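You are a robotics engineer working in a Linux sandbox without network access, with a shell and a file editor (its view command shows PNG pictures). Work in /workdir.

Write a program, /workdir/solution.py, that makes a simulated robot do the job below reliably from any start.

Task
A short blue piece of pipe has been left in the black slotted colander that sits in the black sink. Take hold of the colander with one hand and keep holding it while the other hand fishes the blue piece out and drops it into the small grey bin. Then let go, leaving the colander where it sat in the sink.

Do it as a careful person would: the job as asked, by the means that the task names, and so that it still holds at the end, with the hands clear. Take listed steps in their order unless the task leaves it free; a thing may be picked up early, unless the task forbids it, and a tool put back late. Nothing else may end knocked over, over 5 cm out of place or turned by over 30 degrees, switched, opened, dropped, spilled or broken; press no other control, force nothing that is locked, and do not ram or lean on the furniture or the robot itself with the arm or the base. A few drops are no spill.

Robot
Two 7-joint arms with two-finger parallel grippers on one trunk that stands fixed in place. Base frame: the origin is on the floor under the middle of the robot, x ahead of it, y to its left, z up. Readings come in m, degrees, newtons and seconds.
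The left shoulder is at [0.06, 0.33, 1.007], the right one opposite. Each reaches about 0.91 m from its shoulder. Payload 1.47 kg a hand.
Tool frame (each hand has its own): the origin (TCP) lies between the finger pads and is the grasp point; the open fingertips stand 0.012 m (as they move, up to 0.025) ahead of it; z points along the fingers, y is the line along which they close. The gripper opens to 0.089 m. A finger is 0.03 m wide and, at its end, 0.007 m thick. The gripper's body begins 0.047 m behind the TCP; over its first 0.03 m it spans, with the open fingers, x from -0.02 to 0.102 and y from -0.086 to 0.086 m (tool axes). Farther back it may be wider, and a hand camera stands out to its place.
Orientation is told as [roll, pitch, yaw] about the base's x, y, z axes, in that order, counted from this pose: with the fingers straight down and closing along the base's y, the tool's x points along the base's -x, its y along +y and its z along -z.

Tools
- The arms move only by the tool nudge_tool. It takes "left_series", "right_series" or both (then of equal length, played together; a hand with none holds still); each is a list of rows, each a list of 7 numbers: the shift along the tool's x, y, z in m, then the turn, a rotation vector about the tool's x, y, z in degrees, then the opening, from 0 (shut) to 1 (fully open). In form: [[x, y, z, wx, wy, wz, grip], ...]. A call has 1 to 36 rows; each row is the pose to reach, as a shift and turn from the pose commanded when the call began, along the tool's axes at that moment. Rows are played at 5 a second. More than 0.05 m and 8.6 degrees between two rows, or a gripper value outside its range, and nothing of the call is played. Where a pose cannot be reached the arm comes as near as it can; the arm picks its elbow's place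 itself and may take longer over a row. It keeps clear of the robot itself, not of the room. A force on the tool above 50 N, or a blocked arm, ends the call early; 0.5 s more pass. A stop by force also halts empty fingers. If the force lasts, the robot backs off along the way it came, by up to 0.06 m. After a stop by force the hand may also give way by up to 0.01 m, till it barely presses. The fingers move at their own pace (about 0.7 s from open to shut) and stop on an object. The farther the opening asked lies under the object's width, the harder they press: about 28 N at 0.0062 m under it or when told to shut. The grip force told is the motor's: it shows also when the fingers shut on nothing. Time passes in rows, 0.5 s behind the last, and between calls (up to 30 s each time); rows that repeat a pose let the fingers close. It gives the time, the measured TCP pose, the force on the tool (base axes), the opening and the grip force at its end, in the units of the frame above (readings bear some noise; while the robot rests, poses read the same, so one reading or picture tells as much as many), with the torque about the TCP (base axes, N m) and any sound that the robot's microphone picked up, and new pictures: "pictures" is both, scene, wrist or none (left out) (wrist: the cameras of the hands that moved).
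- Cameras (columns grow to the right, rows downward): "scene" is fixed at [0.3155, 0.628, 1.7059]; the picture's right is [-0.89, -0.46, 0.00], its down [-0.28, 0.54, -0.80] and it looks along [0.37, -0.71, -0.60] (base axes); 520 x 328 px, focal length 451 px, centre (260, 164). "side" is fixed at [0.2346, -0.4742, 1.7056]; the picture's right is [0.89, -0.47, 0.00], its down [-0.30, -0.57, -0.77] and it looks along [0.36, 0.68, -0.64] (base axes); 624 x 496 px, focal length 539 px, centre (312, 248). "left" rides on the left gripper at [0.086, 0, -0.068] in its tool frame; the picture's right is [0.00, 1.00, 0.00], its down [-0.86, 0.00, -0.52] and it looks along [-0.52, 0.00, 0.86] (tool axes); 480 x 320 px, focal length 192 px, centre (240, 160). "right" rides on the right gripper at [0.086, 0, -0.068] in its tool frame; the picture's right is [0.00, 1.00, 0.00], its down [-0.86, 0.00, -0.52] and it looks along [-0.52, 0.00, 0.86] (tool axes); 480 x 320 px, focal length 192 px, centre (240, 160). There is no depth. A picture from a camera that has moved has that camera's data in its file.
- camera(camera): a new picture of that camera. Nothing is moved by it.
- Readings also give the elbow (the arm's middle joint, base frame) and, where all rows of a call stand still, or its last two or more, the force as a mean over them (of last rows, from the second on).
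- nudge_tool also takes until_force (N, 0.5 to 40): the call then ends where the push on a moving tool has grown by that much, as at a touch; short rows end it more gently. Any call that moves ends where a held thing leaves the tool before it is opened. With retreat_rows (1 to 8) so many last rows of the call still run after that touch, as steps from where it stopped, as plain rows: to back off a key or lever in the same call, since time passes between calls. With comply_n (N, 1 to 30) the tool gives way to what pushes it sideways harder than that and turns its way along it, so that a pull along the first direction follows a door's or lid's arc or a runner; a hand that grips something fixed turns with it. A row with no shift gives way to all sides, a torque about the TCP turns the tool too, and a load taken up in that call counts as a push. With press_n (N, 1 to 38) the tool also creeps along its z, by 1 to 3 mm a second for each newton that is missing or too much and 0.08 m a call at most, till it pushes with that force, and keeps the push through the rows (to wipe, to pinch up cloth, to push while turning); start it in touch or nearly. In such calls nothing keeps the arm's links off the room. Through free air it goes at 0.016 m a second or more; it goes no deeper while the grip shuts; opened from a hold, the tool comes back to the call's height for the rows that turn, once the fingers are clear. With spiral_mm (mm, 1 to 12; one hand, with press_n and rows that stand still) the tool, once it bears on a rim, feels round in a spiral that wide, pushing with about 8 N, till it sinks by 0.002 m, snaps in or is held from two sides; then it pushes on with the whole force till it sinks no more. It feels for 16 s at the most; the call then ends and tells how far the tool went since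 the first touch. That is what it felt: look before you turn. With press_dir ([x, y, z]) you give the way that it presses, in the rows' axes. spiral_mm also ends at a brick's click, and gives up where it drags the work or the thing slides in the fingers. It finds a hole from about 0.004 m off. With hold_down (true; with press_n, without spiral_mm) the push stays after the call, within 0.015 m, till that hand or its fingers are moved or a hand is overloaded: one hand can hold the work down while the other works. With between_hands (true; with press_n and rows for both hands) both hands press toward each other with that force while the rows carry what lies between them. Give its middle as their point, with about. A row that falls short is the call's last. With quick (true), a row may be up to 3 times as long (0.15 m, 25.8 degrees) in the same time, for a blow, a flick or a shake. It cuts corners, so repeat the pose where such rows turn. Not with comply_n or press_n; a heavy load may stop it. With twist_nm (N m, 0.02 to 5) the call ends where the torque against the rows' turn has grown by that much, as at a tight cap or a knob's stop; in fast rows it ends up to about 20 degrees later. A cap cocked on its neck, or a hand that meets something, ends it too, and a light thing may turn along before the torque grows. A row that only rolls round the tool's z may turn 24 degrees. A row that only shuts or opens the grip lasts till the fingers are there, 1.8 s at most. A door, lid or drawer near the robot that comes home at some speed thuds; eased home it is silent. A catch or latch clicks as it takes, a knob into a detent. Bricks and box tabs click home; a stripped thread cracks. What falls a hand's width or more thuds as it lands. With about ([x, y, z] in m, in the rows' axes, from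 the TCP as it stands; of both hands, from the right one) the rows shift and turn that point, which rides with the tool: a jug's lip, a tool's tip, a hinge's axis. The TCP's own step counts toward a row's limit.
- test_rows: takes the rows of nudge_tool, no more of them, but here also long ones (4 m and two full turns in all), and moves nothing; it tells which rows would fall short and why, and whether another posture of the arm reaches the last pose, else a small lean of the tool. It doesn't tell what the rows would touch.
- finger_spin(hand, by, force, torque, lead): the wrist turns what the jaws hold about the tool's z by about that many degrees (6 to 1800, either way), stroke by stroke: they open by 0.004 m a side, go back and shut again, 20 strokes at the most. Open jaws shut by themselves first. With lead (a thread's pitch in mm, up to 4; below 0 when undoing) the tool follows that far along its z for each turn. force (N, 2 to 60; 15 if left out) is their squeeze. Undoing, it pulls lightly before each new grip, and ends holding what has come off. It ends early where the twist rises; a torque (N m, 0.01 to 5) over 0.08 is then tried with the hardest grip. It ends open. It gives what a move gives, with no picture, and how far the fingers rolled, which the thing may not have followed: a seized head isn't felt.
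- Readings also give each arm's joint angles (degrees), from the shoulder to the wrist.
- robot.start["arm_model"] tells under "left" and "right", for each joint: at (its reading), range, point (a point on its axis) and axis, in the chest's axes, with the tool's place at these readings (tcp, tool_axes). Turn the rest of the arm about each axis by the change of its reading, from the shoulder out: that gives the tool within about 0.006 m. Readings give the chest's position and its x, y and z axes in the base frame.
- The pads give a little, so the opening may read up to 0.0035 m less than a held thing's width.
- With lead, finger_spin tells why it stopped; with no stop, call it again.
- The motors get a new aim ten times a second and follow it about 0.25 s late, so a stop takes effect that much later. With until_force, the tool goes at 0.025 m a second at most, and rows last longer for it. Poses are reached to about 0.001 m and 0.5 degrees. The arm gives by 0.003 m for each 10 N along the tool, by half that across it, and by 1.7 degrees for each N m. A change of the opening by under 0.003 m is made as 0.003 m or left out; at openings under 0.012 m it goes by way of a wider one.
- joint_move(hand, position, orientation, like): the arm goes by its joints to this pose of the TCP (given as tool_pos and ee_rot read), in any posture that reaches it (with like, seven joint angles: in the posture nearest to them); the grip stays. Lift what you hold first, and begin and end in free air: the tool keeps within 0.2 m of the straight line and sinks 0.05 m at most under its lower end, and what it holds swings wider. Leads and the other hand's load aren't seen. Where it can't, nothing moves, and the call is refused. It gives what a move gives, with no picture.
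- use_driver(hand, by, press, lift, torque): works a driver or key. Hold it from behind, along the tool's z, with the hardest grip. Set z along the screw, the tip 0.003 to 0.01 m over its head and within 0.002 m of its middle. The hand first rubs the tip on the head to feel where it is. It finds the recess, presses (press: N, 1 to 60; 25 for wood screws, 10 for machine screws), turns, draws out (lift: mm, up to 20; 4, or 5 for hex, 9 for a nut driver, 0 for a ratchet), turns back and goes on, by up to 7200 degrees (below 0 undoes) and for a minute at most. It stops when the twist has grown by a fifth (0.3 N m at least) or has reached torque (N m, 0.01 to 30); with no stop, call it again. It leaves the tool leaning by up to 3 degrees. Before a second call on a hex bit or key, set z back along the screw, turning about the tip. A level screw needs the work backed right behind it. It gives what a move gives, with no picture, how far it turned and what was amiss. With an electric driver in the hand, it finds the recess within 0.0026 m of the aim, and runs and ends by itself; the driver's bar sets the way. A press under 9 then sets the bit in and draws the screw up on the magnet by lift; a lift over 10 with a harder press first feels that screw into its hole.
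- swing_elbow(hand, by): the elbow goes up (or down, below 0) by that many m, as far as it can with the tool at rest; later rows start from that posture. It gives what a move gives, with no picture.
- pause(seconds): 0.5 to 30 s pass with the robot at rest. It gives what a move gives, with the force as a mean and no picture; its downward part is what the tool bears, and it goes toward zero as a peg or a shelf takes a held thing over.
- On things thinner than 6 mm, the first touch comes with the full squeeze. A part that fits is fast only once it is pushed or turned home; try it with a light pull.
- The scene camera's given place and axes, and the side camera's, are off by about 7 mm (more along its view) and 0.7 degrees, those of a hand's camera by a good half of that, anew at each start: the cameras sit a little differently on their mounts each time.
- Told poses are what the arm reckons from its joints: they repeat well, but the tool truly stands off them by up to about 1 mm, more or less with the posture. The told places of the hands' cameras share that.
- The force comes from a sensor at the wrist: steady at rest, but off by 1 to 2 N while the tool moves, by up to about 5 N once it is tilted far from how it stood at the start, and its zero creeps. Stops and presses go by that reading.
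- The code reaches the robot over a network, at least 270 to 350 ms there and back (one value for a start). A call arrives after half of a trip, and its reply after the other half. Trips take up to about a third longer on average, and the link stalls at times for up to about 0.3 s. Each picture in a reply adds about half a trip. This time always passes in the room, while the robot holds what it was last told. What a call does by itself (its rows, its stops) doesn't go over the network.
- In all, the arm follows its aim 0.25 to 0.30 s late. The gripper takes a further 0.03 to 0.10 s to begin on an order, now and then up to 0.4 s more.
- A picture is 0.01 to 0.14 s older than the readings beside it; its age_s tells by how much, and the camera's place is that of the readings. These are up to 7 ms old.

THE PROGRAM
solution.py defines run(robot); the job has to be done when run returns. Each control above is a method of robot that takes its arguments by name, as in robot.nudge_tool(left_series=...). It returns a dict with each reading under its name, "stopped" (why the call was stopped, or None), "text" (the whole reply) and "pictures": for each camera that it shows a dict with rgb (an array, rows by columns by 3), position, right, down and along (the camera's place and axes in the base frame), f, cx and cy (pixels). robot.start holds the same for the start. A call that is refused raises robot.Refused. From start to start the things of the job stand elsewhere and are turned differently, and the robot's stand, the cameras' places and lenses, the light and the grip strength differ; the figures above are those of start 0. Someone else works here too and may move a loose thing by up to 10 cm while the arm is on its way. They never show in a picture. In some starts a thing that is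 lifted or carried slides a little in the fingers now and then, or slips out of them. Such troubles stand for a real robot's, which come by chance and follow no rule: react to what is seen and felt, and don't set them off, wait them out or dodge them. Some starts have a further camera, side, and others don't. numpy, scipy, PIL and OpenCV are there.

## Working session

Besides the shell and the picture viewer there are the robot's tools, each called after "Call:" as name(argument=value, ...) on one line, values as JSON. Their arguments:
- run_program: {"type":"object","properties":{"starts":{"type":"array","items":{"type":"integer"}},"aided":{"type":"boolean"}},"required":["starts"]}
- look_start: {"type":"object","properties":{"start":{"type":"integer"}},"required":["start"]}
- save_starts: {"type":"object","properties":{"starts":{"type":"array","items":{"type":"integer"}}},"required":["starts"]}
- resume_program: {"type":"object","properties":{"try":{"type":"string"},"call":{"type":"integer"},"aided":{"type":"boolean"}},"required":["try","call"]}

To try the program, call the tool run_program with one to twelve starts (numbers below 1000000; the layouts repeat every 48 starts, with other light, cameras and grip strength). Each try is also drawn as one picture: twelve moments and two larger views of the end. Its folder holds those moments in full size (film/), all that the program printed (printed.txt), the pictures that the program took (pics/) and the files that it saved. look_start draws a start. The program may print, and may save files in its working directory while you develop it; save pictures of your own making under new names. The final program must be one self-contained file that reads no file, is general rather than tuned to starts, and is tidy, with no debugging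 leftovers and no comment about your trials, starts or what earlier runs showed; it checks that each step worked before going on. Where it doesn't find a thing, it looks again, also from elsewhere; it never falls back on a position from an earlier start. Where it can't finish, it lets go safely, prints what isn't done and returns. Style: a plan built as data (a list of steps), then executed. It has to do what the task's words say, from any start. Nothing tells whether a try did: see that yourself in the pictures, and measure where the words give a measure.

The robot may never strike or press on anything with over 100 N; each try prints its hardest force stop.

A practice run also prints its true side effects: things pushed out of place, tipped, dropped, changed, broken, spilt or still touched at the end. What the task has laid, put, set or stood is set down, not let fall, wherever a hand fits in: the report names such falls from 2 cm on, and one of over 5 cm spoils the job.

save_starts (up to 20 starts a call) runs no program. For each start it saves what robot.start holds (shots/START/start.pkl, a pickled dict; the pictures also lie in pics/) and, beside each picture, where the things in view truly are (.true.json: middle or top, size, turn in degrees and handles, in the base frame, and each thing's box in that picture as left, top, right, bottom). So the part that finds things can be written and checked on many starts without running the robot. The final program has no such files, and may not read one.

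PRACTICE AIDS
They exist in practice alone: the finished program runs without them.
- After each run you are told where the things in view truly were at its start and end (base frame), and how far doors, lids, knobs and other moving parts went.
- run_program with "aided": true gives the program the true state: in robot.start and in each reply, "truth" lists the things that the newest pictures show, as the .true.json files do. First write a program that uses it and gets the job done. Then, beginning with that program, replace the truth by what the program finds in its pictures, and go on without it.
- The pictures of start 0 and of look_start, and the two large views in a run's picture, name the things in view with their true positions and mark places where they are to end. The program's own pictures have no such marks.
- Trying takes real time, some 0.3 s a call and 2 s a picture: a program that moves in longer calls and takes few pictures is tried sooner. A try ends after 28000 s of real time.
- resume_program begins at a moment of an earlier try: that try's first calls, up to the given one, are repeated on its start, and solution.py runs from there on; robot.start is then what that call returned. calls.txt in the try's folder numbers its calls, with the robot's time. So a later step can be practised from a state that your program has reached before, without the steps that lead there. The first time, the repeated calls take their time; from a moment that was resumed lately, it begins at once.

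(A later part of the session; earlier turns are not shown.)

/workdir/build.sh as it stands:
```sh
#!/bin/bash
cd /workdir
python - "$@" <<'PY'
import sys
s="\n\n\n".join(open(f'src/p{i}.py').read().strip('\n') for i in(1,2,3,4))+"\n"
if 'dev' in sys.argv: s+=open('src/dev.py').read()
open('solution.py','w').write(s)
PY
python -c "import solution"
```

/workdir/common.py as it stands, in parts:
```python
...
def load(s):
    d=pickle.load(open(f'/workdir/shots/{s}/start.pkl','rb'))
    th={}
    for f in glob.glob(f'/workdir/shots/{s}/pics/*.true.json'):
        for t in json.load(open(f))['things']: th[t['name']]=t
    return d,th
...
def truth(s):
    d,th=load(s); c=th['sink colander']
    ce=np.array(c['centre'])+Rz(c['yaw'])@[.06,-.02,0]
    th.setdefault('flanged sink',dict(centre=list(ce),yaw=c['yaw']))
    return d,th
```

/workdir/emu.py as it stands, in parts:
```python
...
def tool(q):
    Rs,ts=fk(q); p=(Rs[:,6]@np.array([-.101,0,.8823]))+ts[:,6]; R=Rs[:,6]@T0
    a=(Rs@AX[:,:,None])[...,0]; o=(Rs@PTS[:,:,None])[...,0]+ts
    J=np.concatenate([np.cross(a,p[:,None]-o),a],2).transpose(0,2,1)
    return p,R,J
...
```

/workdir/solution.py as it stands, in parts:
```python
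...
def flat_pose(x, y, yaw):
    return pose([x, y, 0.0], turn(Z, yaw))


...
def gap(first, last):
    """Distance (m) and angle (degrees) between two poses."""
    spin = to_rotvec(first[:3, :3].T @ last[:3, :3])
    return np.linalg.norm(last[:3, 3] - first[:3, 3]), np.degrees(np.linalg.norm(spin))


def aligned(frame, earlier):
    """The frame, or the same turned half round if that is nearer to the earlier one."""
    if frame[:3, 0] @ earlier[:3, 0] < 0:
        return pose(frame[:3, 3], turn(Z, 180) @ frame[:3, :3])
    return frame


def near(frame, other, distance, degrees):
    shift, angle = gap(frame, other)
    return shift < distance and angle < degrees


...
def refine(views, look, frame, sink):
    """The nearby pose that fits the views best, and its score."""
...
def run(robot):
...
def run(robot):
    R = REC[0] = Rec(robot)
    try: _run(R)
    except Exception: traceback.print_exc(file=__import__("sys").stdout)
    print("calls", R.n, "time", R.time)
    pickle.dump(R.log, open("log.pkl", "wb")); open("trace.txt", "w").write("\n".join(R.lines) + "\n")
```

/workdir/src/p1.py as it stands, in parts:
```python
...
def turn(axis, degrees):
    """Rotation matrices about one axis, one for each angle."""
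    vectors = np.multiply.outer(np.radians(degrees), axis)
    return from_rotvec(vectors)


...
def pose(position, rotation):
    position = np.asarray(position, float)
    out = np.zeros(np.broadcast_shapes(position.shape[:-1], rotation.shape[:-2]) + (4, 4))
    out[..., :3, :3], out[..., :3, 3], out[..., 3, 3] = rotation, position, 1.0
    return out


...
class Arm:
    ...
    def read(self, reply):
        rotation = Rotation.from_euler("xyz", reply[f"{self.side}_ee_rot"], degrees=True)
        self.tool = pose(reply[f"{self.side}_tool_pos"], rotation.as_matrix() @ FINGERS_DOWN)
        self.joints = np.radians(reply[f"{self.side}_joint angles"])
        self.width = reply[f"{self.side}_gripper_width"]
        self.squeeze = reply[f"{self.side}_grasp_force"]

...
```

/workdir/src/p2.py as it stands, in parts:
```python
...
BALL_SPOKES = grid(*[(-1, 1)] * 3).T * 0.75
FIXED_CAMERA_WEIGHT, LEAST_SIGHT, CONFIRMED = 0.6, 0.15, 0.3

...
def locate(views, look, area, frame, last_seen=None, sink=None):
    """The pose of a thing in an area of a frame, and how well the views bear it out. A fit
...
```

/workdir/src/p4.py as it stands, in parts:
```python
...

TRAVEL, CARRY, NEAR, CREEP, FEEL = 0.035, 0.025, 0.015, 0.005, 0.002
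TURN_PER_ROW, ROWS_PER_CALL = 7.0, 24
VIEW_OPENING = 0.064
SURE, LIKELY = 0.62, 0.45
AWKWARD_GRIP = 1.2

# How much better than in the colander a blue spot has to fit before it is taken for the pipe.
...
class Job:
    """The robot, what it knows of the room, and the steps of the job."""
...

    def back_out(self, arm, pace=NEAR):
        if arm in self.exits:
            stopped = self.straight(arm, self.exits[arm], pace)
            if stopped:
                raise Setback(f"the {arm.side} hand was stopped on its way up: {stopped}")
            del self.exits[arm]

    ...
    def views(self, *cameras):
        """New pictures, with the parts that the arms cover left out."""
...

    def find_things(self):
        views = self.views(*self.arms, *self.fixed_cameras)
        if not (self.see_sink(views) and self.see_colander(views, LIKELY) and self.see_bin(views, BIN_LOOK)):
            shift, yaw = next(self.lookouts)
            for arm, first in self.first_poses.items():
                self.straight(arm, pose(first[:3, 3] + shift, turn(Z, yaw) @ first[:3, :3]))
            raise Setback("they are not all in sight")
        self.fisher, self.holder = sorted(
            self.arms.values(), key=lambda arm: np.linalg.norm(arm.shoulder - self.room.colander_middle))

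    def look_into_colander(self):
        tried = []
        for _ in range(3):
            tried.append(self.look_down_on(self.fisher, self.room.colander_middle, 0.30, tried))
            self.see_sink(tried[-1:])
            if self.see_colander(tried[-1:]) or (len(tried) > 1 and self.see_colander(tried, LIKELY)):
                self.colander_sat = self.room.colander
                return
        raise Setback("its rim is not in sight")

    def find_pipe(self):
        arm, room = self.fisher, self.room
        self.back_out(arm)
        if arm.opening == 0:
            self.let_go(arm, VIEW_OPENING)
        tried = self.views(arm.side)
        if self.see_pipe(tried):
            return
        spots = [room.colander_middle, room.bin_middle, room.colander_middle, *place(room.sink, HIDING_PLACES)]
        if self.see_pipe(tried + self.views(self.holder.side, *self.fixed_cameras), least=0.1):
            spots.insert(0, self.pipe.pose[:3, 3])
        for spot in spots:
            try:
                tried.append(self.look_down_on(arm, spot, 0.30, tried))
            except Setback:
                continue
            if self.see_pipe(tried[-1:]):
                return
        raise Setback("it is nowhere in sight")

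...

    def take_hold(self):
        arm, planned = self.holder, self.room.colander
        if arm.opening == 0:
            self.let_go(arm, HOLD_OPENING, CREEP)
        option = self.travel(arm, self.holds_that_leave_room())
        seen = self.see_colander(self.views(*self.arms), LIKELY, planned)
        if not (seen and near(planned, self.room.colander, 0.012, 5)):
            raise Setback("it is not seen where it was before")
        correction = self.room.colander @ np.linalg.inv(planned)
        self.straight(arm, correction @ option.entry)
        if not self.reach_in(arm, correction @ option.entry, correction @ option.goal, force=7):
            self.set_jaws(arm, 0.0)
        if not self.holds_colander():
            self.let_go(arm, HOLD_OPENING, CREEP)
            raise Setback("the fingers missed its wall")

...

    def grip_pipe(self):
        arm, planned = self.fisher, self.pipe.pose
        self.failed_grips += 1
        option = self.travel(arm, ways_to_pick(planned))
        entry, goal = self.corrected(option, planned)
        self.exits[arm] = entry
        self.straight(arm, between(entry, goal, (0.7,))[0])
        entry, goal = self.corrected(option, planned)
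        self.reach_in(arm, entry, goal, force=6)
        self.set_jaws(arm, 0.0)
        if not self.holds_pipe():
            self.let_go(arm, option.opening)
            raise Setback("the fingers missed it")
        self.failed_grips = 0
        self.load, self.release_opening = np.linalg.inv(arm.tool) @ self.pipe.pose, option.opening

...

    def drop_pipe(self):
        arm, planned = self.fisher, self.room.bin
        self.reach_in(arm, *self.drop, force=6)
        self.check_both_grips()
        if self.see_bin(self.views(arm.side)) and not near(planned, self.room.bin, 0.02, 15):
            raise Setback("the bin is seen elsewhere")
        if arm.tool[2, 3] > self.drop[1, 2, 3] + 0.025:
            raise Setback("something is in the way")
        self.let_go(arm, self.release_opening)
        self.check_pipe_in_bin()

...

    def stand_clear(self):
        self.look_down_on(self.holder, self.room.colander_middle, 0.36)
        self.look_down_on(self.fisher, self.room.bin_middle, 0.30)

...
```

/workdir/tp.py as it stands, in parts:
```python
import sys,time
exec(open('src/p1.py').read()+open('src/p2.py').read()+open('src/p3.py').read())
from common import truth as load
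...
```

Call:
run_program(starts=[2012,3000,3001,3002,3003,3004,3005,3006,3007,3008,3009,3020], aided=true)

```text
start 2012: the program ran to its end; ended at 87 s after 40 calls; force stops 0; side effects: none; picture: runs/028_start2012/film.png
truly, at the start (base frame, m): sink colander middle [0.764, 0.113, 1.122], turned 135.0 degrees; parts bin middle [0.532, 0.006, 0.925], turned -28.0 degrees
truly, at the end (base frame, m): sink colander middle [0.763, 0.112, 1.122], turned 135.0 degrees; pipe offcut middle [0.546, 0.019, 0.915], turned 33.0 degrees; parts bin middle [0.532, 0.006, 0.925], turned -28.0 degrees; flanged sink middle [0.735, 0.17, 1.097], turned 135.0 degrees; sink bowl middle [0.732, 0.173, 0.977], turned 135.0 degrees; foam packing block middle [0.781, 0.3, 1.111]
Done: the pipe is in the bin and the colander is where it sat.
calls 40 time 85.3

start 3000: the program ran to its end; ended at 96 s after 44 calls; force stops 0; side effects: none; picture: runs/028_start3000/film.png
truly, at the start (base frame, m): sink colander middle [0.62, -0.26, 1.122], turned 90.0 degrees; pipe offcut middle [0.65, -0.26, 1.076], turned 90.0 degrees; parts bin middle [0.379, -0.024, 0.925], turned 87.0 degrees; flanged sink middle [0.64, -0.2, 1.097], turned 90.0 degrees
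truly, at the end (base frame, m): sink colander middle [0.621, -0.259, 1.122], turned 90.0 degrees; pipe offcut middle [0.388, -0.021, 0.915], turned 132.0 degrees; parts bin middle [0.379, -0.024, 0.925], turned 87.0 degrees; flanged sink middle [0.64, -0.2, 1.097], turned 90.0 degrees; foam packing block middle [0.765, -0.14, 1.111]; sink bowl middle [0.64, -0.195, 0.977], turned 90.0 degrees; drain kit carton middle [0.7, 0.084, 0.957], turned 90.0 degrees
Done: the pipe is in the bin and the colander is where it sat.
calls 44 time 94.7

start 3001: the program ran to its end; ended at 99 s after 42 calls; force stops 0; side effects: none; picture: runs/028_start3001/film.png
truly, at the start (base frame, m): sink colander middle [0.67, -0.26, 1.122], turned 90.0 degrees; pipe offcut middle [0.7, -0.26, 1.076], turned 90.0 degrees; parts bin middle [0.435, -0.076, 0.925], turned -21.0 degrees
truly, at the end (base frame, m): sink colander middle [0.669, -0.26, 1.122], turned 90.0 degrees; pipe offcut middle [0.439, -0.075, 0.915], turned 132.0 degrees; parts bin middle [0.435, -0.076, 0.925], turned -21.0 degrees; flanged sink middle [0.69, -0.2, 1.097], turned 90.0 degrees; foam packing block middle [0.815, -0.14, 1.111]; sink bowl middle [0.69, -0.195, 0.977], turned 90.0 degrees
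Done: the pipe is in the bin and the colander is where it sat.
calls 42 time 96.6

start 3002: the program ran to its end; ended at 99 s after 44 calls; force stops 0; side effects: none; picture: runs/028_start3002/film.png
truly, at the start (base frame, m): sink colander middle [0.67, -0.21, 1.122], turned 90.0 degrees; pipe offcut middle [0.7, -0.21, 1.076], turned 90.0 degrees; parts bin middle [0.414, -0.143, 0.925], turned -9.0 degrees
truly, at the end (base frame, m): sink colander middle [0.669, -0.21, 1.122], turned 90.0 degrees; pipe offcut middle [0.405, -0.143, 0.915], turned 106.0 degrees; parts bin middle [0.414, -0.143, 0.925], turned -9.0 degrees; flanged sink middle [0.69, -0.15, 1.097], turned 90.0 degrees; foam packing block middle [0.815, -0.09, 1.111]; sink bowl middle [0.69, -0.145, 0.977], turned 90.0 degrees; drain kit carton middle [0.75, 0.134, 0.957], turned 90.0 degrees
Done: the pipe is in the bin and the colander is where it sat.
calls 44 time 97.4

start 3003: the program ran to its end; ended at 104 s after 44 calls; force stops 0; side effects: none; picture: runs/028_start3003/film.png
truly, at the start (base frame, m): sink colander middle [0.62, -0.26, 1.122], turned 90.0 degrees; pipe offcut middle [0.65, -0.26, 1.076], turned 90.0 degrees; parts bin middle [0.386, -0.046, 0.925], turned -158.0 degrees; flanged sink middle [0.64, -0.2, 1.097], turned 90.0 degrees
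truly, at the end (base frame, m): sink colander middle [0.62, -0.261, 1.122], turned 90.0 degrees; pipe offcut middle [0.393, -0.052, 0.915], turned -119.0 degrees; parts bin middle [0.386, -0.046, 0.925], turned -158.0 degrees; flanged sink middle [0.64, -0.2, 1.097], turned 90.0 degrees; foam packing block middle [0.765, -0.14, 1.111]; sink bowl middle [0.64, -0.195, 0.977], turned 90.0 degrees; drain kit carton middle [0.7, 0.084, 0.957], turned 90.0 degrees
Done: the pipe is in the bin and the colander is where it sat.
calls 44 time 101.6

start 3004: the program ran to its end; ended at 110 s after 47 calls; force stops 0; side effects: none; picture: runs/028_start3004/film.png
truly, at the start (base frame, m): sink colander middle [0.67, -0.26, 1.122], turned 90.0 degrees; pipe offcut middle [0.7, -0.26, 1.076], turned 90.0 degrees; parts bin middle [0.403, 0.008, 0.925], turned 5.0 degrees; flanged sink middle [0.69, -0.2, 1.097], turned 90.0 degrees
truly, at the end (base frame, m): sink colander middle [0.669, -0.26, 1.122], turned 90.0 degrees; pipe offcut middle [0.406, 0.003, 0.915], turned -180.0 degrees; parts bin middle [0.403, 0.008, 0.925], turned 5.0 degrees; flanged sink middle [0.69, -0.2, 1.097], turned 90.0 degrees; foam packing block middle [0.815, -0.14, 1.111]; sink bowl middle [0.69, -0.195, 0.977], turned 90.0 degrees; drain kit carton middle [0.75, 0.084, 0.957], turned 90.0 degrees
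Done: the pipe is in the bin and the colander is where it sat.
calls 47 time 108.1

start 3005: the program ran to its end; ended at 112 s after 51 calls; force stops 0; side effects: none; picture: runs/028_start3005/film.png
truly, at the start (base frame, m): sink colander middle [0.67, -0.31, 1.122], turned 90.0 degrees; pipe offcut middle [0.7, -0.31, 1.076], turned 90.0 degrees; parts bin middle [0.416, 0.067, 0.925], turned -83.0 degrees; flanged sink middle [0.69, -0.25, 1.097], turned 90.0 degrees
truly, at the end (base frame, m): sink colander middle [0.669, -0.309, 1.122], turned 90.0 degrees; pipe offcut middle [0.432, 0.073, 0.915], turned -164.0 degrees; parts bin middle [0.416, 0.067, 0.925], turned -83.0 degrees; flanged sink middle [0.69, -0.25, 1.097], turned 90.0 degrees; foam packing block middle [0.815, -0.19, 1.111]; sink bowl middle [0.69, -0.245, 0.977], turned 90.0 degrees; drain kit carton middle [0.75, 0.034, 0.957], turned 90.0 degrees
  MOVED pipe offcut 50mm to [  50.  -28. 1076.] yaw 0 call 21
  MOVED pipe offcut 48mm to [  98.  -24. 1076.] yaw 0 call 22
Could not grip the pipe: it is not seen where it was before.
Done: the pipe is in the bin and the colander is where it sat.
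calls 51 time 110.4

start 3006: the program ran to its end; ended at 107 s after 49 calls; force stops 0; side effects: none; picture: runs/028_start3006/film.png
truly, at the start (base frame, m): sink colander middle [0.62, -0.26, 1.122], turned 90.0 degrees; pipe offcut middle [0.65, -0.26, 1.076], turned 90.0 degrees; parts bin middle [0.364, -0.164, 0.925], turned -83.0 degrees; flanged sink middle [0.64, -0.2, 1.097], turned 90.0 degrees
truly, at the end (base frame, m): sink colander middle [0.619, -0.26, 1.122], turned 90.0 degrees; pipe offcut middle [0.402, -0.162, 0.915], turned -76.0 degrees; parts bin middle [0.364, -0.164, 0.925], turned -83.0 degrees; flanged sink middle [0.64, -0.2, 1.097], turned 90.0 degrees; foam packing block middle [0.765, -0.14, 1.111]; sink bowl middle [0.64, -0.195, 0.977], turned 90.0 degrees
  MOVED pipe offcut 61mm to [  52.    2. 1076.] yaw -3 call 20
Could not grip the pipe: it is not seen where it was before.
  MOVED pipe offcut 25mm to [ 98. 217. 915.] yaw 14 call 38
Done: the pipe is in the bin and the colander is where it sat.
calls 49 time 104.8

start 3007: the program ran to its end; ended at 100 s after 45 calls; force stops 0; side effects: none; picture: runs/028_start3007/film.png
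truly, at the start (base frame, m): sink colander middle [0.67, -0.21, 1.122], turned 90.0 degrees; pipe offcut middle [0.7, -0.21, 1.076], turned 90.0 degrees; parts bin middle [0.42, -0.013, 0.925], turned -96.0 degrees; flanged sink middle [0.69, -0.15, 1.097], turned 90.0 degrees
truly, at the end (base frame, m): sink colander middle [0.669, -0.211, 1.122], turned 89.0 degrees; pipe offcut middle [0.418, -0.01, 0.915], turned 120.0 degrees; parts bin middle [0.42, -0.013, 0.925], turned -96.0 degrees; flanged sink middle [0.69, -0.15, 1.097], turned 90.0 degrees; foam packing block middle [0.815, -0.09, 1.111]; sink bowl middle [0.69, -0.145, 0.977], turned 90.0 degrees; drain kit carton middle [0.75, 0.134, 0.957], turned 90.0 degrees
Done: the pipe is in the bin and the colander is where it sat.
calls 45 time 98.1

start 3008: the program ran to its end; ended at 89 s after 41 calls; force stops 0; side effects: none; picture: runs/028_start3008/film.png
truly, at the start (base frame, m): sink colander middle [0.62, -0.31, 1.122], turned 90.0 degrees; pipe offcut middle [0.65, -0.31, 1.076], turned 90.0 degrees; parts bin middle [0.383, -0.255, 0.925], turned 28.0 degrees; flanged sink middle [0.64, -0.25, 1.097], turned 90.0 degrees
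truly, at the end (base frame, m): sink colander middle [0.619, -0.31, 1.122], turned 90.0 degrees; pipe offcut middle [0.392, -0.257, 0.915], turned -121.0 degrees; parts bin middle [0.383, -0.255, 0.925], turned 28.0 degrees; flanged sink middle [0.64, -0.25, 1.097], turned 90.0 degrees; foam packing block middle [0.765, -0.19, 1.111]; sink bowl middle [0.64, -0.245, 0.977], turned 90.0 degrees; drain kit carton middle [0.7, 0.034, 0.957], turned 90.0 degrees
Done: the pipe is in the bin and the colander is where it sat.
calls 41 time 87.0

start 3009: the program ran to its end; ended at 87 s after 42 calls; force stops 0; side effects: none; picture: runs/028_start3009/film.png
truly, at the start (base frame, m): sink colander middle [0.693, 0.113, 1.122], turned 135.0 degrees; pipe offcut middle [0.714, 0.134, 1.076], turned 135.0 degrees; parts bin middle [0.513, -0.079, 0.925], turned -44.0 degrees; flanged sink middle [0.665, 0.17, 1.097], turned 135.0 degrees
truly, at the end (base frame, m): sink colander middle [0.692, 0.113, 1.122], turned 135.0 degrees; pipe offcut middle [0.511, -0.08, 0.915], turned 179.0 degrees; parts bin middle [0.513, -0.079, 0.925], turned -44.0 degrees; flanged sink middle [0.665, 0.17, 1.097], turned 135.0 degrees; foam packing block middle [0.711, 0.3, 1.111]; sink bowl middle [0.661, 0.173, 0.977], turned 135.0 degrees
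Done: the pipe is in the bin and the colander is where it sat.
calls 42 time 84.6

start 3020: the program ran to its end; ended at 87 s after 42 calls; force stops 0; side effects: none; picture: runs/028_start3020/film.png
truly, at the start (base frame, m): sink colander middle [0.764, 0.113, 1.122], turned 135.0 degrees; pipe offcut middle [0.785, 0.134, 1.076], turned 135.0 degrees; parts bin middle [0.532, 0.006, 0.925], turned -28.0 degrees
truly, at the end (base frame, m): sink colander middle [0.765, 0.112, 1.122], turned 135.0 degrees; pipe offcut middle [0.529, 0.013, 0.915], turned 110.0 degrees; parts bin middle [0.532, 0.006, 0.925], turned -28.0 degrees; flanged sink middle [0.735, 0.17, 1.097], turned 135.0 degrees; sink bowl middle [0.732, 0.173, 0.977], turned 135.0 degrees; foam packing block middle [0.781, 0.3, 1.111]
Done: the pipe is in the bin and the colander is where it sat.
calls 42 time 85.1
```

```bash
cd /workdir && ./build.sh && cp solution.py sol_clean.py && cat > margins.py <<'PY'
import sys, glob, pickle, inspect, numpy as np, io, contextlib
import sol_clean as S
from multiprocessing import Pool
class Refused(Exception): pass
class Fake:
    Refused=Refused
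    def __init__(s,log):
        s.log,s.i,s.start=log,0,log[0][2]; s.truth={}
        for _,_,r in log[::-1]:
            for t in r.get('truth') or []: s.truth[t['name']]=t
    def __getattr__(s,name):
        def f(**k):
            s.i+=1; n,kk,r=s.log[s.i]
            assert n==name and k.get('camera')==kk.get('camera'),(s.i,n,name)
            for t in r.get('truth') or []: s.truth[t['name']]=t
            return r
        return f
orig=S.locate
def one(d):
    R=Fake(pickle.load(open(d+'/log.pkl','rb'))); out=[]
    def loc(views,look,area,frame,last=None,sink=None):
        r=orig(views,look,area,frame,last,sink)
        if look is S.SINK_LOOK: return r
        what='colander' if look is S.COLANDER_LOOK else 'bin'
        t=R.truth['sink colander' if what=='colander' else 'parts bin']; T=S.flat_pose(*t['centre'][:2],t['yaw'])
        step=inspect.stack()[2].function
        seeds=[T]+[T@S.flat_pose(x,y,0) for x,y in((.02,0),(-.02,0),(0,.02),(0,-.02),(.032,0),(-.032,0),(0,.032),(0,-.032))]
        if what=='bin': seeds+=[T@S.flat_pose(x,y,90) for x,y in((0,0),(.01,.01),(-.01,.01),(.01,-.01),(-.01,-.01))]
        fits=[S.refine(views,look,g,sink) for g in seeds]+[orig(views,look,area,frame,None,sink)]
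        good=[sc for f,sc in fits if S.near(S.aligned(f,T),T,0.012,6)]; bad=[sc for f,sc in fits if not S.near(S.aligned(f,T),T,0.012,6)]
        e=S.gap(S.aligned(r[0],T),T)
        out.append((d,what,step,max(good,default=0),max(bad,default=0),e[0]*1000,e[1],r[1])); return r
    S.locate=loc
    try:
        with contextlib.redirect_stdout(io.StringIO()): S.run(R)
    except (AssertionError,IndexError) as e: print(d,'diverged',e)
    return out
if __name__=='__main__':
    ds=sorted(sum((glob.glob(a) for a in sys.argv[1:]),[]))
    rows=sum(Pool(2).map(one,ds,1),[])
    pickle.dump(rows,open('margins_%s.pkl'%ds[0][5:8],'wb'))
    for key in dict.fromkeys((r[1],r[2]) for r in rows):
        rs=[r for r in rows if (r[1],r[2])==key]; g=np.array([r[3:] for r in rs])
        print(key,len(rs),'true min %.2f med %.2f | lead'%(g[:,0].min(),np.median(g[:,0])),np.sort(g[:,0]-g[:,1])[:6].round(2),'med %.2f'%np.median(g[:,0]-g[:,1]),'| err max %.1f mm %.1f deg'%(g[:,2].max(),g[:,3].max()))
PY
time OMP_NUM_THREADS=1 OPENBLAS_NUM_THREADS=1 python margins.py 'runs/028*'
```

```text
('colander', 'find_things') 12 true min 0.00 med 1.29 | lead [-0.8  -0.69  0.08  0.13  0.33  0.33] med 0.41 | err max 27.9 mm 1.4 deg
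('bin', 'find_things') 12 true min 0.91 med 1.28 | lead [0.44 0.45 0.49 0.58 0.6  0.62] med 0.63 | err max 5.1 mm 1.6 deg
('colander', 'look_into_colander') 12 true min 0.84 med 1.06 | lead [0.21 0.23 0.25 0.28 0.29 0.29] med 0.30 | err max 5.0 mm 1.3 deg
('colander', 'take_hold') 12 true min 0.99 med 1.24 | lead [0.09 0.17 0.18 0.24 0.25 0.27] med 0.27 | err max 3.8 mm 1.3 deg
('bin', 'carry_pipe') 12 true min 0.94 med 1.27 | lead [0.13 0.21 0.24 0.32 0.44 0.45] med 0.48 | err max 4.3 mm 0.9 deg
('bin', 'drop_pipe') 12 true min 0.64 med 0.96 | lead [0.2  0.23 0.25 0.3  0.32 0.33] med 0.33 | err max 4.6 mm 1.8 deg
('bin', 'check_pipe_in_bin') 24 true min 0.84 med 1.53 | lead [0.42 0.42 0.43 0.49 0.52 0.53] med 0.72 | err max 4.4 mm 1.0 deg
('colander', 'check_colander') 12 true min 1.08 med 1.20 | lead [-0.    0.03  0.08  0.09  0.11  0.14] med 0.18 | err max 5.8 mm 1.3 deg
real	1m29.173s
user	2m44.262s
sys	0m9.418s
```

```bash
cd /workdir && cat > margins2.py <<'PY'
import sys, glob, pickle, os, numpy as np
import sol_clean as S
from multiprocessing import Pool
def one(d):
    log=pickle.load(open(d+'/log.pkl','rb')); out=[]
    class R: start=log[0][2]
    rob=R(); job=S.Job(rob); truth={}
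    for _,_,r in log[::-1]:
        for t in r.get('truth') or []: truth[t['name']]=t
    if 'flanged sink' not in truth: return out
    F=lambda n:S.flat_pose(*truth[n]['centre'][:2],truth[n]['yaw'])
    sink=F('flanged sink')
    if sink[:3,1]@sink[:3,3]>0: sink=sink@S.flat_pose(0,0,180)
    def ev(kind,views,look,area,T,sk):
        seeds=[T]+[T@S.flat_pose(x,y,0) for x,y in((.022,0),(-.022,0),(0,.022),(0,-.022))]
        fits=[S.refine(views,look,g,sk) for g in seeds]; free=S.locate(views,look,area,sink,None,sk); fits.append(free)
        ok=lambda f:S.near(S.aligned(f,T),T,0.012,6)
        out.append((d,kind,max([sc for f,sc in fits if ok(f)],default=0),max([sc for f,sc in fits if not ok(f)],default=0),0 if ok(free[0]) else free[1]))
    i=1
    while i<len(log):
        n,k,r=log[i]
        for t in r.get('truth') or []: truth[t['name']]=t
        if n!='camera':
            if 'left_tool_pos' in r:
                for a in job.arms.values(): a.read(r)
            i+=1; continue
        grp=[]
        while i<len(log) and log[i][0]=='camera': grp.append(log[i]); i+=1
        if i<7: continue
        pics={k['camera']:r for _,k,r in grp}; rob.camera=lambda camera:pics[camera]
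        cams=list(pics); hands=[c for c in cams if c in job.arms]
        B,C=F('parts bin'),F('sink colander')
        for h in hands:
            a=job.arms[h]; job.fisher=a; job.load=None
            if np.linalg.norm(a.tool[:2,3]-B[:2,3])<0.07 and a.tool[2,3]<1.06 and a.squeeze>5:
                job.load=S.pose(0.01*S.Z,S.turn(S.Z,90 if a.width>0.035 else 0))
                ev('bin carry' if a.tool[2,3]>0.97 else 'bin bottom',job.views(h,*[c for c in cams if c not in job.arms]),S.SHADED_BIN_LOOK,S.BEFORE_THE_SINK,B,sink)
        job.load=None
        if len(hands)==2 and len(grp)==2 and all(a.squeeze<5 for a in job.arms.values()) and i<len(log):
            ev('colander hold',job.views(*hands),S.COLANDER_LOOK,S.IN_THE_SINK,C,None)
        if i==len(log) and hands:
            ev('colander end',job.views(grp[-1][1]['camera']),S.COLANDER_LOOK,S.IN_THE_SINK,C,None)
    return out
if __name__=='__main__':
    ds=[d for d in sorted(glob.glob('runs/0*')) if os.path.exists(d+'/log.pkl') and int(d[5:8])>=9]
    rows=sum(Pool(2).map(one,ds,1),[]); pickle.dump(rows,open('margins2.pkl','wb'))
    for key in dict.fromkeys(r[1] for r in rows):
        rs=sorted([r for r in rows if r[1]==key],key=lambda r:r[2]-r[3]); g=np.array([r[2:] for r in rs])
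        print(key,len(rs),'true',np.sort(g[:,0])[:5].round(2),'lead pct',np.percentile(g[:,0]-g[:,1],(0,5,25,50)).round(2))
        for r in rs[:5]: print('    ',r[0],np.round(r[2:],2))
PY
time OMP_NUM_THREADS=1 OPENBLAS_NUM_THREADS=1 python margins2.py
```

```text
colander hold 91 true [0.99 1.02 1.02 1.03 1.04] lead pct [0.08 0.21 0.28 0.35]
     runs/011_start31 [1.05 0.97 0.  ]
     runs/028_start3007 [0.99 0.88 0.  ]
     runs/014_start47 [1.21 1.05 0.  ]
     runs/013_start40 [1.13 0.93 0.  ]
     runs/010_start26 [1.26 1.05 0.  ]
bin carry 99 true [0.82 0.87 0.88 0.89 0.89] lead pct [-0.03  0.33  0.53  0.65]
     runs/028_start3005 [0.91 0.94 0.  ]
     runs/010_start20 [1.23 0.94 0.  ]
     runs/015_start44 [0.91 0.6  0.  ]
     runs/028_start3009 [0.89 0.58 0.  ]
     runs/009_start14 [1.34 1.02 0.  ]
bin bottom 97 true [0.42 0.44 0.46 0.51 0.51] lead pct [0.02 0.26 0.43 0.53]
     runs/023_start1024 [0.42 0.4  0.4 ]
     runs/010_start22 [0.81 0.63 0.  ]
     runs/016_start33 [0.44 0.26 0.  ]
     runs/028_start2012 [0.74 0.53 0.  ]
     runs/028_start3004 [0.76 0.52 0.  ]
colander end 85 true [1.   1.04 1.05 1.05 1.07] lead pct [-0.04  0.03  0.15  0.43]
     runs/014_start47 [1.05 1.09 1.09]
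     runs/028_start3004 [1.08 1.09 0.  ]
     runs/011_start39 [1. 1. 0.]
     runs/009_start9 [1.27 1.25 0.  ]
     runs/010_start20 [1.16 1.14 0.  ]
real	1m47.810s
user	3m8.740s
sys	0m20.567s
```

```bash
cd /workdir && python - <<'PY'
def edit(p, pairs):
    s=open(p).read()
    for old,new in pairs:
        assert s.count(old)==1,(p,old,s.count(old))
        s=s.replace(old,new)
    open(p,'w').write(s)
edit('src/p2.py',[('CONFIRMED = 0.6, 0.15, 0.3','CONFIRMED = 0.6, 0.15, 0.15')])
def doc(sig,text): return (f'    def {sig}:\n', f'    def {sig}:\n        """{text}"""\n')
edit('src/p4.py',[
('''TRAVEL, CARRY, NEAR, CREEP, FEEL =''','''# Paces, in metres a row.
TRAVEL, CARRY, NEAR, CREEP, FEEL ='''),
('''SURE, LIKELY = 0.62, 0.45
AWKWARD_GRIP = 1.2
''','''
# Scores from which a thing counts as seen, and the cost from which a grip counts as awkward.
SURE, LIKELY = 0.62, 0.45
AWKWARD_GRIP = 1.2
'''),
doc('back_out(self, arm, pace=NEAR)','Takes a hand that is down among things back up the way it came.'),
doc('find_things(self)','Finds them from afar, and gives the fishing to the arm that is nearer the colander.'),
doc('look_into_colander(self)',"Finds the colander's rim afresh from close by."),
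doc('find_pipe(self)','Looks from where the hand is, then from over each place where the pipe could lie.'),
doc('take_hold(self)',"Pinches the colander's wall, after a last look with both hands' cameras."),
doc('grip_pipe(self)','Goes down to the pipe, correcting the aim on the way, and shuts the fingers on it.'),
doc('drop_pipe(self)',"Lowers the pipe to just over the bin's floor and opens the fingers there."),
doc('stand_clear(self)','Raises the hands to where one sees the colander and the other the bin.'),
])
PY
./build.sh && wc -l solution.py && awk 'length>120' solution.py | wc -l && grep -n -i -E "debug|trial|start [0-9]|truth|pickle|open\(|import os|TODO" solution.py; python - <<'PY'
import ast,re
s=open('/workdir/solution.py').read(); t=ast.parse(s)
names=set()
for n in ast.walk(t):
    if isinstance(n,(ast.FunctionDef,ast.ClassDef)): names.add(n.name)
    if isinstance(n,ast.Name) and isinstance(n.ctx,ast.Store): names.add(n.id)
    if isinstance(n,ast.Attribute) and isinstance(n.ctx,ast.Store): names.add(n.attr)
print('used once:',[n for n in names if len(re.findall(r'\b'+n+r'\b',s))==1])
PY
```

```text
1408 solution.py
0
505:        trial = moved(step)
506:        spots, ways = place(trial, points), tangents @ trial[:3, :3].T
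used once: ['__getitem__', '__len__']
```

```bash
cd /workdir && sed -i 's/        trial = moved(step)/        guess = moved(step)/; s/place(trial, points), tangents @ trial\[:3, :3\].T/place(guess, points), tangents @ guess[:3, :3].T/' src/p2.py && ./build.sh && sed -n 502,509p solution.py && md5sum solution.py
```

```text
        return frame @ flat_pose(*step[:2] * look.cell / 2, step[2])

    def misfit(step):
        guess = moved(step)
        spots, ways = place(guess, points), tangents @ guess[:3, :3].T
        return -sum((np.dstack([view.edge_fit(spots, ways), view.sample(view.tones, spots)])
                     * worth * sight[..., None]).sum() for view, sight in zip(views, sights))

979285ce0bd785f641013d1a8ad74a7e  solution.py
```

Call:
run_program(starts=[5040,5041,5042,5043,5044,5045,5046,5047,5048,5049,5050,5051], aided=false)

```text
start 5040: the program ran to its end; ended at 94 s after 48 calls; force stops 0; side effects: none; picture: runs/029_start5040/film.png
truly, at the start (base frame, m): sink colander middle [0.693, 0.113, 1.122], turned 135.0 degrees; pipe offcut middle [0.714, 0.134, 1.076], turned 135.0 degrees; parts bin middle [0.495, -0.041, 0.925], turned -58.0 degrees; flanged sink middle [0.665, 0.17, 1.097], turned 135.0 degrees
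truly, at the end (base frame, m): sink colander middle [0.693, 0.112, 1.122], turned 135.0 degrees; pipe offcut middle [0.498, -0.034, 0.915], turned 167.0 degrees; parts bin middle [0.495, -0.041, 0.925], turned -58.0 degrees; flanged sink middle [0.665, 0.17, 1.097], turned 135.0 degrees; foam packing block middle [0.711, 0.3, 1.111]; sink bowl middle [0.661, 0.173, 0.977], turned 135.0 degrees
Could not grip the pipe: it is not seen where it was before.
Done: the pipe is in the bin and the colander is where it sat.

start 5041: the program ran to its end; ended at 89 s after 43 calls; force stops 0; side effects: none; picture: runs/029_start5041/film.png
truly, at the start (base frame, m): sink colander middle [0.67, -0.26, 1.122], turned 90.0 degrees; pipe offcut middle [0.7, -0.26, 1.076], turned 90.0 degrees; parts bin middle [0.42, -0.246, 0.925], turned 160.0 degrees
truly, at the end (base frame, m): sink colander middle [0.67, -0.258, 1.122], turned 90.0 degrees; pipe offcut middle [0.42, -0.25, 0.915], turned 136.0 degrees; parts bin middle [0.42, -0.246, 0.925], turned 160.0 degrees; flanged sink middle [0.69, -0.2, 1.097], turned 90.0 degrees; foam packing block middle [0.815, -0.14, 1.111]; sink bowl middle [0.69, -0.195, 0.977], turned 90.0 degrees
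Done: the pipe is in the bin and the colander is where it sat.

start 5042: the program ran to its end; ended at 120 s after 54 calls; force stops 0; side effects: none; picture: runs/029_start5042/film.png
truly, at the start (base frame, m): sink colander middle [0.62, -0.26, 1.122], turned 90.0 degrees; pipe offcut middle [0.65, -0.26, 1.076], turned 90.0 degrees; parts bin middle [0.384, -0.049, 0.925], turned 67.0 degrees; flanged sink middle [0.64, -0.2, 1.097], turned 90.0 degrees
truly, at the end (base frame, m): sink colander middle [0.617, -0.261, 1.122], turned 89.0 degrees; pipe offcut middle [0.383, -0.046, 0.915], turned 177.0 degrees; parts bin middle [0.384, -0.049, 0.925], turned 67.0 degrees; flanged sink middle [0.64, -0.2, 1.097], turned 90.0 degrees; foam packing block middle [0.765, -0.14, 1.111]; sink bowl middle [0.64, -0.195, 0.977], turned 90.0 degrees; drain kit carton middle [0.7, 0.084, 0.957], turned 90.0 degrees
Could not grip the pipe: the fingers missed it.
Done: the pipe is in the bin and the colander is where it sat.

start 5043: the program ran to its end; ended at 91 s after 41 calls; force stops 0; side effects: none; picture: runs/029_start5043/film.png
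truly, at the start (base frame, m): sink colander middle [0.62, -0.26, 1.122], turned 90.0 degrees; pipe offcut middle [0.65, -0.26, 1.076], turned 90.0 degrees; parts bin middle [0.389, -0.153, 0.925], turned -159.0 degrees; flanged sink middle [0.64, -0.2, 1.097], turned 90.0 degrees
truly, at the end (base frame, m): sink colander middle [0.619, -0.258, 1.122], turned 91.0 degrees; pipe offcut middle [0.388, -0.157, 0.915], turned 121.0 degrees; parts bin middle [0.389, -0.153, 0.925], turned -159.0 degrees; flanged sink middle [0.64, -0.2, 1.097], turned 90.0 degrees; foam packing block middle [0.765, -0.14, 1.111]; sink bowl middle [0.64, -0.195, 0.977], turned 90.0 degrees; drain kit carton middle [0.7, 0.084, 0.957], turned 90.0 degrees
Done: the pipe is in the bin and the colander is where it sat.

start 5044: the program ran to its end; ended at 119 s after 57 calls; force stops 0; side effects: none; picture: runs/029_start5044/film.png
truly, at the start (base frame, m): sink colander middle [0.62, -0.26, 1.122], turned 90.0 degrees; pipe offcut middle [0.65, -0.26, 1.076], turned 90.0 degrees; parts bin middle [0.381, -0.259, 0.925], turned -53.0 degrees; flanged sink middle [0.64, -0.2, 1.097], turned 90.0 degrees
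truly, at the end (base frame, m): sink colander middle [0.619, -0.26, 1.122], turned 90.0 degrees; pipe offcut middle [0.381, -0.256, 0.915], turned -58.0 degrees; parts bin middle [0.381, -0.259, 0.925], turned -53.0 degrees; flanged sink middle [0.64, -0.2, 1.097], turned 90.0 degrees; foam packing block middle [0.765, -0.14, 1.111]; sink bowl middle [0.64, -0.195, 0.977], turned 90.0 degrees
Could not grip the pipe: it is not seen where it was before.
Done: the pipe is in the bin and the colander is where it sat.

start 5045: the program ran to its end; ended at 112 s after 51 calls; force stops 0; side effects: none; picture: runs/029_start5045/film.png
truly, at the start (base frame, m): sink colander middle [0.62, -0.26, 1.122], turned 90.0 degrees; pipe offcut middle [0.65, -0.26, 1.076], turned 90.0 degrees; parts bin middle [0.373, -0.257, 0.925], turned -107.0 degrees; flanged sink middle [0.64, -0.2, 1.097], turned 90.0 degrees
truly, at the end (base frame, m): sink colander middle [0.619, -0.259, 1.122], turned 90.0 degrees; pipe offcut middle [0.378, -0.262, 0.915], turned -73.0 degrees; parts bin middle [0.373, -0.257, 0.925], turned -107.0 degrees; flanged sink middle [0.64, -0.2, 1.097], turned 90.0 degrees; foam packing block middle [0.765, -0.14, 1.111]; sink bowl middle [0.64, -0.195, 0.977], turned 90.0 degrees; drain kit carton middle [0.7, 0.084, 0.957], turned 90.0 degrees
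Could not drop the pipe into the bin: the pipe is not to be seen in the bin.
Done: the pipe is in the bin and the colander is where it sat.

start 5046: the program ran to its end; ended at 88 s after 41 calls; force stops 0; side effects: none; picture: runs/029_start5046/film.png
truly, at the start (base frame, m): sink colander middle [0.67, -0.21, 1.122], turned 90.0 degrees; pipe offcut middle [0.7, -0.21, 1.076], turned 90.0 degrees; parts bin middle [0.436, -0.213, 0.925], turned -110.0 degrees; flanged sink middle [0.69, -0.15, 1.097], turned 90.0 degrees
truly, at the end (base frame, m): sink colander middle [0.669, -0.211, 1.122], turned 90.0 degrees; pipe offcut middle [0.442, -0.204, 0.915], turned -131.0 degrees; parts bin middle [0.436, -0.213, 0.925], turned -110.0 degrees; flanged sink middle [0.69, -0.15, 1.097], turned 90.0 degrees; foam packing block middle [0.815, -0.09, 1.111]; sink bowl middle [0.69, -0.145, 0.977], turned 90.0 degrees
Done: the pipe is in the bin and the colander is where it sat.

start 5047: the program ran to its end; ended at 97 s after 44 calls; force stops 0; side effects: none; picture: runs/029_start5047/film.png
truly, at the start (base frame, m): sink colander middle [0.67, -0.26, 1.122], turned 90.0 degrees; pipe offcut middle [0.7, -0.26, 1.076], turned 90.0 degrees; parts bin middle [0.421, -0.23, 0.925], turned -101.0 degrees
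truly, at the end (base frame, m): sink colander middle [0.668, -0.259, 1.122], turned 90.0 degrees; pipe offcut middle [0.417, -0.232, 0.915], turned 119.0 degrees; parts bin middle [0.421, -0.23, 0.925], turned -101.0 degrees; flanged sink middle [0.69, -0.2, 1.097], turned 90.0 degrees; foam packing block middle [0.815, -0.14, 1.111]; sink bowl middle [0.69, -0.195, 0.977], turned 90.0 degrees
Done: the pipe is in the bin and the colander is where it sat.

start 5048: the program ran to its end; ended at 93 s after 42 calls; force stops 0; side effects: none; picture: runs/029_start5048/film.png
truly, at the start (base frame, m): sink colander middle [0.62, -0.26, 1.122], turned 90.0 degrees; pipe offcut middle [0.65, -0.26, 1.076], turned 90.0 degrees; parts bin middle [0.379, 0.012, 0.925], turned -3.0 degrees; flanged sink middle [0.64, -0.2, 1.097], turned 90.0 degrees
truly, at the end (base frame, m): sink colander middle [0.618, -0.258, 1.122], turned 91.0 degrees; pipe offcut middle [0.387, 0.002, 0.915], turned -177.0 degrees; parts bin middle [0.379, 0.012, 0.925], turned -3.0 degrees; flanged sink middle [0.64, -0.2, 1.097], turned 90.0 degrees; foam packing block middle [0.765, -0.14, 1.111]; sink bowl middle [0.64, -0.195, 0.977], turned 90.0 degrees; drain kit carton middle [0.7, 0.084, 0.957], turned 90.0 degrees
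Done: the pipe is in the bin and the colander is where it sat.

start 5049: the program ran to its end; ended at 95 s after 43 calls; force stops 0; side effects: none; picture: runs/029_start5049/film.png
truly, at the start (base frame, m): sink colander middle [0.62, -0.26, 1.122], turned 90.0 degrees; pipe offcut middle [0.65, -0.26, 1.076], turned 90.0 degrees; parts bin middle [0.372, -0.14, 0.925], turned 169.0 degrees; flanged sink middle [0.64, -0.2, 1.097], turned 90.0 degrees
truly, at the end (base frame, m): sink colander middle [0.617, -0.26, 1.122], turned 90.0 degrees; pipe offcut middle [0.367, -0.142, 0.915], turned 121.0 degrees; parts bin middle [0.372, -0.14, 0.925], turned 169.0 degrees; flanged sink middle [0.64, -0.2, 1.097], turned 90.0 degrees; foam packing block middle [0.765, -0.14, 1.111]; sink bowl middle [0.64, -0.195, 0.977], turned 90.0 degrees
Done: the pipe is in the bin and the colander is where it sat.

start 5050: the program ran to its end; ended at 96 s after 43 calls; force stops 0; side effects: none; picture: runs/029_start5050/film.png
truly, at the start (base frame, m): sink colander middle [0.67, -0.21, 1.122], turned 90.0 degrees; pipe offcut middle [0.7, -0.21, 1.076], turned 90.0 degrees; parts bin middle [0.418, -0.172, 0.925], turned -29.0 degrees
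truly, at the end (base frame, m): sink colander middle [0.669, -0.207, 1.122], turned 91.0 degrees; pipe offcut middle [0.41, -0.177, 0.915], turned 118.0 degrees; parts bin middle [0.418, -0.172, 0.925], turned -29.0 degrees; flanged sink middle [0.69, -0.15, 1.097], turned 90.0 degrees; foam packing block middle [0.815, -0.09, 1.111]; sink bowl middle [0.69, -0.145, 0.977], turned 90.0 degrees; drain kit carton middle [0.75, 0.134, 0.957], turned 90.0 degrees
Done: the pipe is in the bin and the colander is where it sat.

start 5051: the program ran to its end; ended at 100 s after 45 calls; force stops 0; side effects: none; picture: runs/029_start5051/film.png
truly, at the start (base frame, m): sink colander middle [0.62, -0.26, 1.122], turned 90.0 degrees; pipe offcut middle [0.65, -0.26, 1.076], turned 90.0 degrees; parts bin middle [0.375, 0.028, 0.925], turned 6.0 degrees; flanged sink middle [0.64, -0.2, 1.097], turned 90.0 degrees
truly, at the end (base frame, m): sink colander middle [0.62, -0.259, 1.122], turned 91.0 degrees; pipe offcut middle [0.363, 0.025, 0.915], turned -166.0 degrees; parts bin middle [0.375, 0.028, 0.925], turned 6.0 degrees; flanged sink middle [0.64, -0.2, 1.097], turned 90.0 degrees; foam packing block middle [0.765, -0.14, 1.111]; sink bowl middle [0.64, -0.195, 0.977], turned 90.0 degrees; drain kit carton middle [0.7, 0.084, 0.957], turned 90.0 degrees
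Done: the pipe is in the bin and the colander is where it sat.
```

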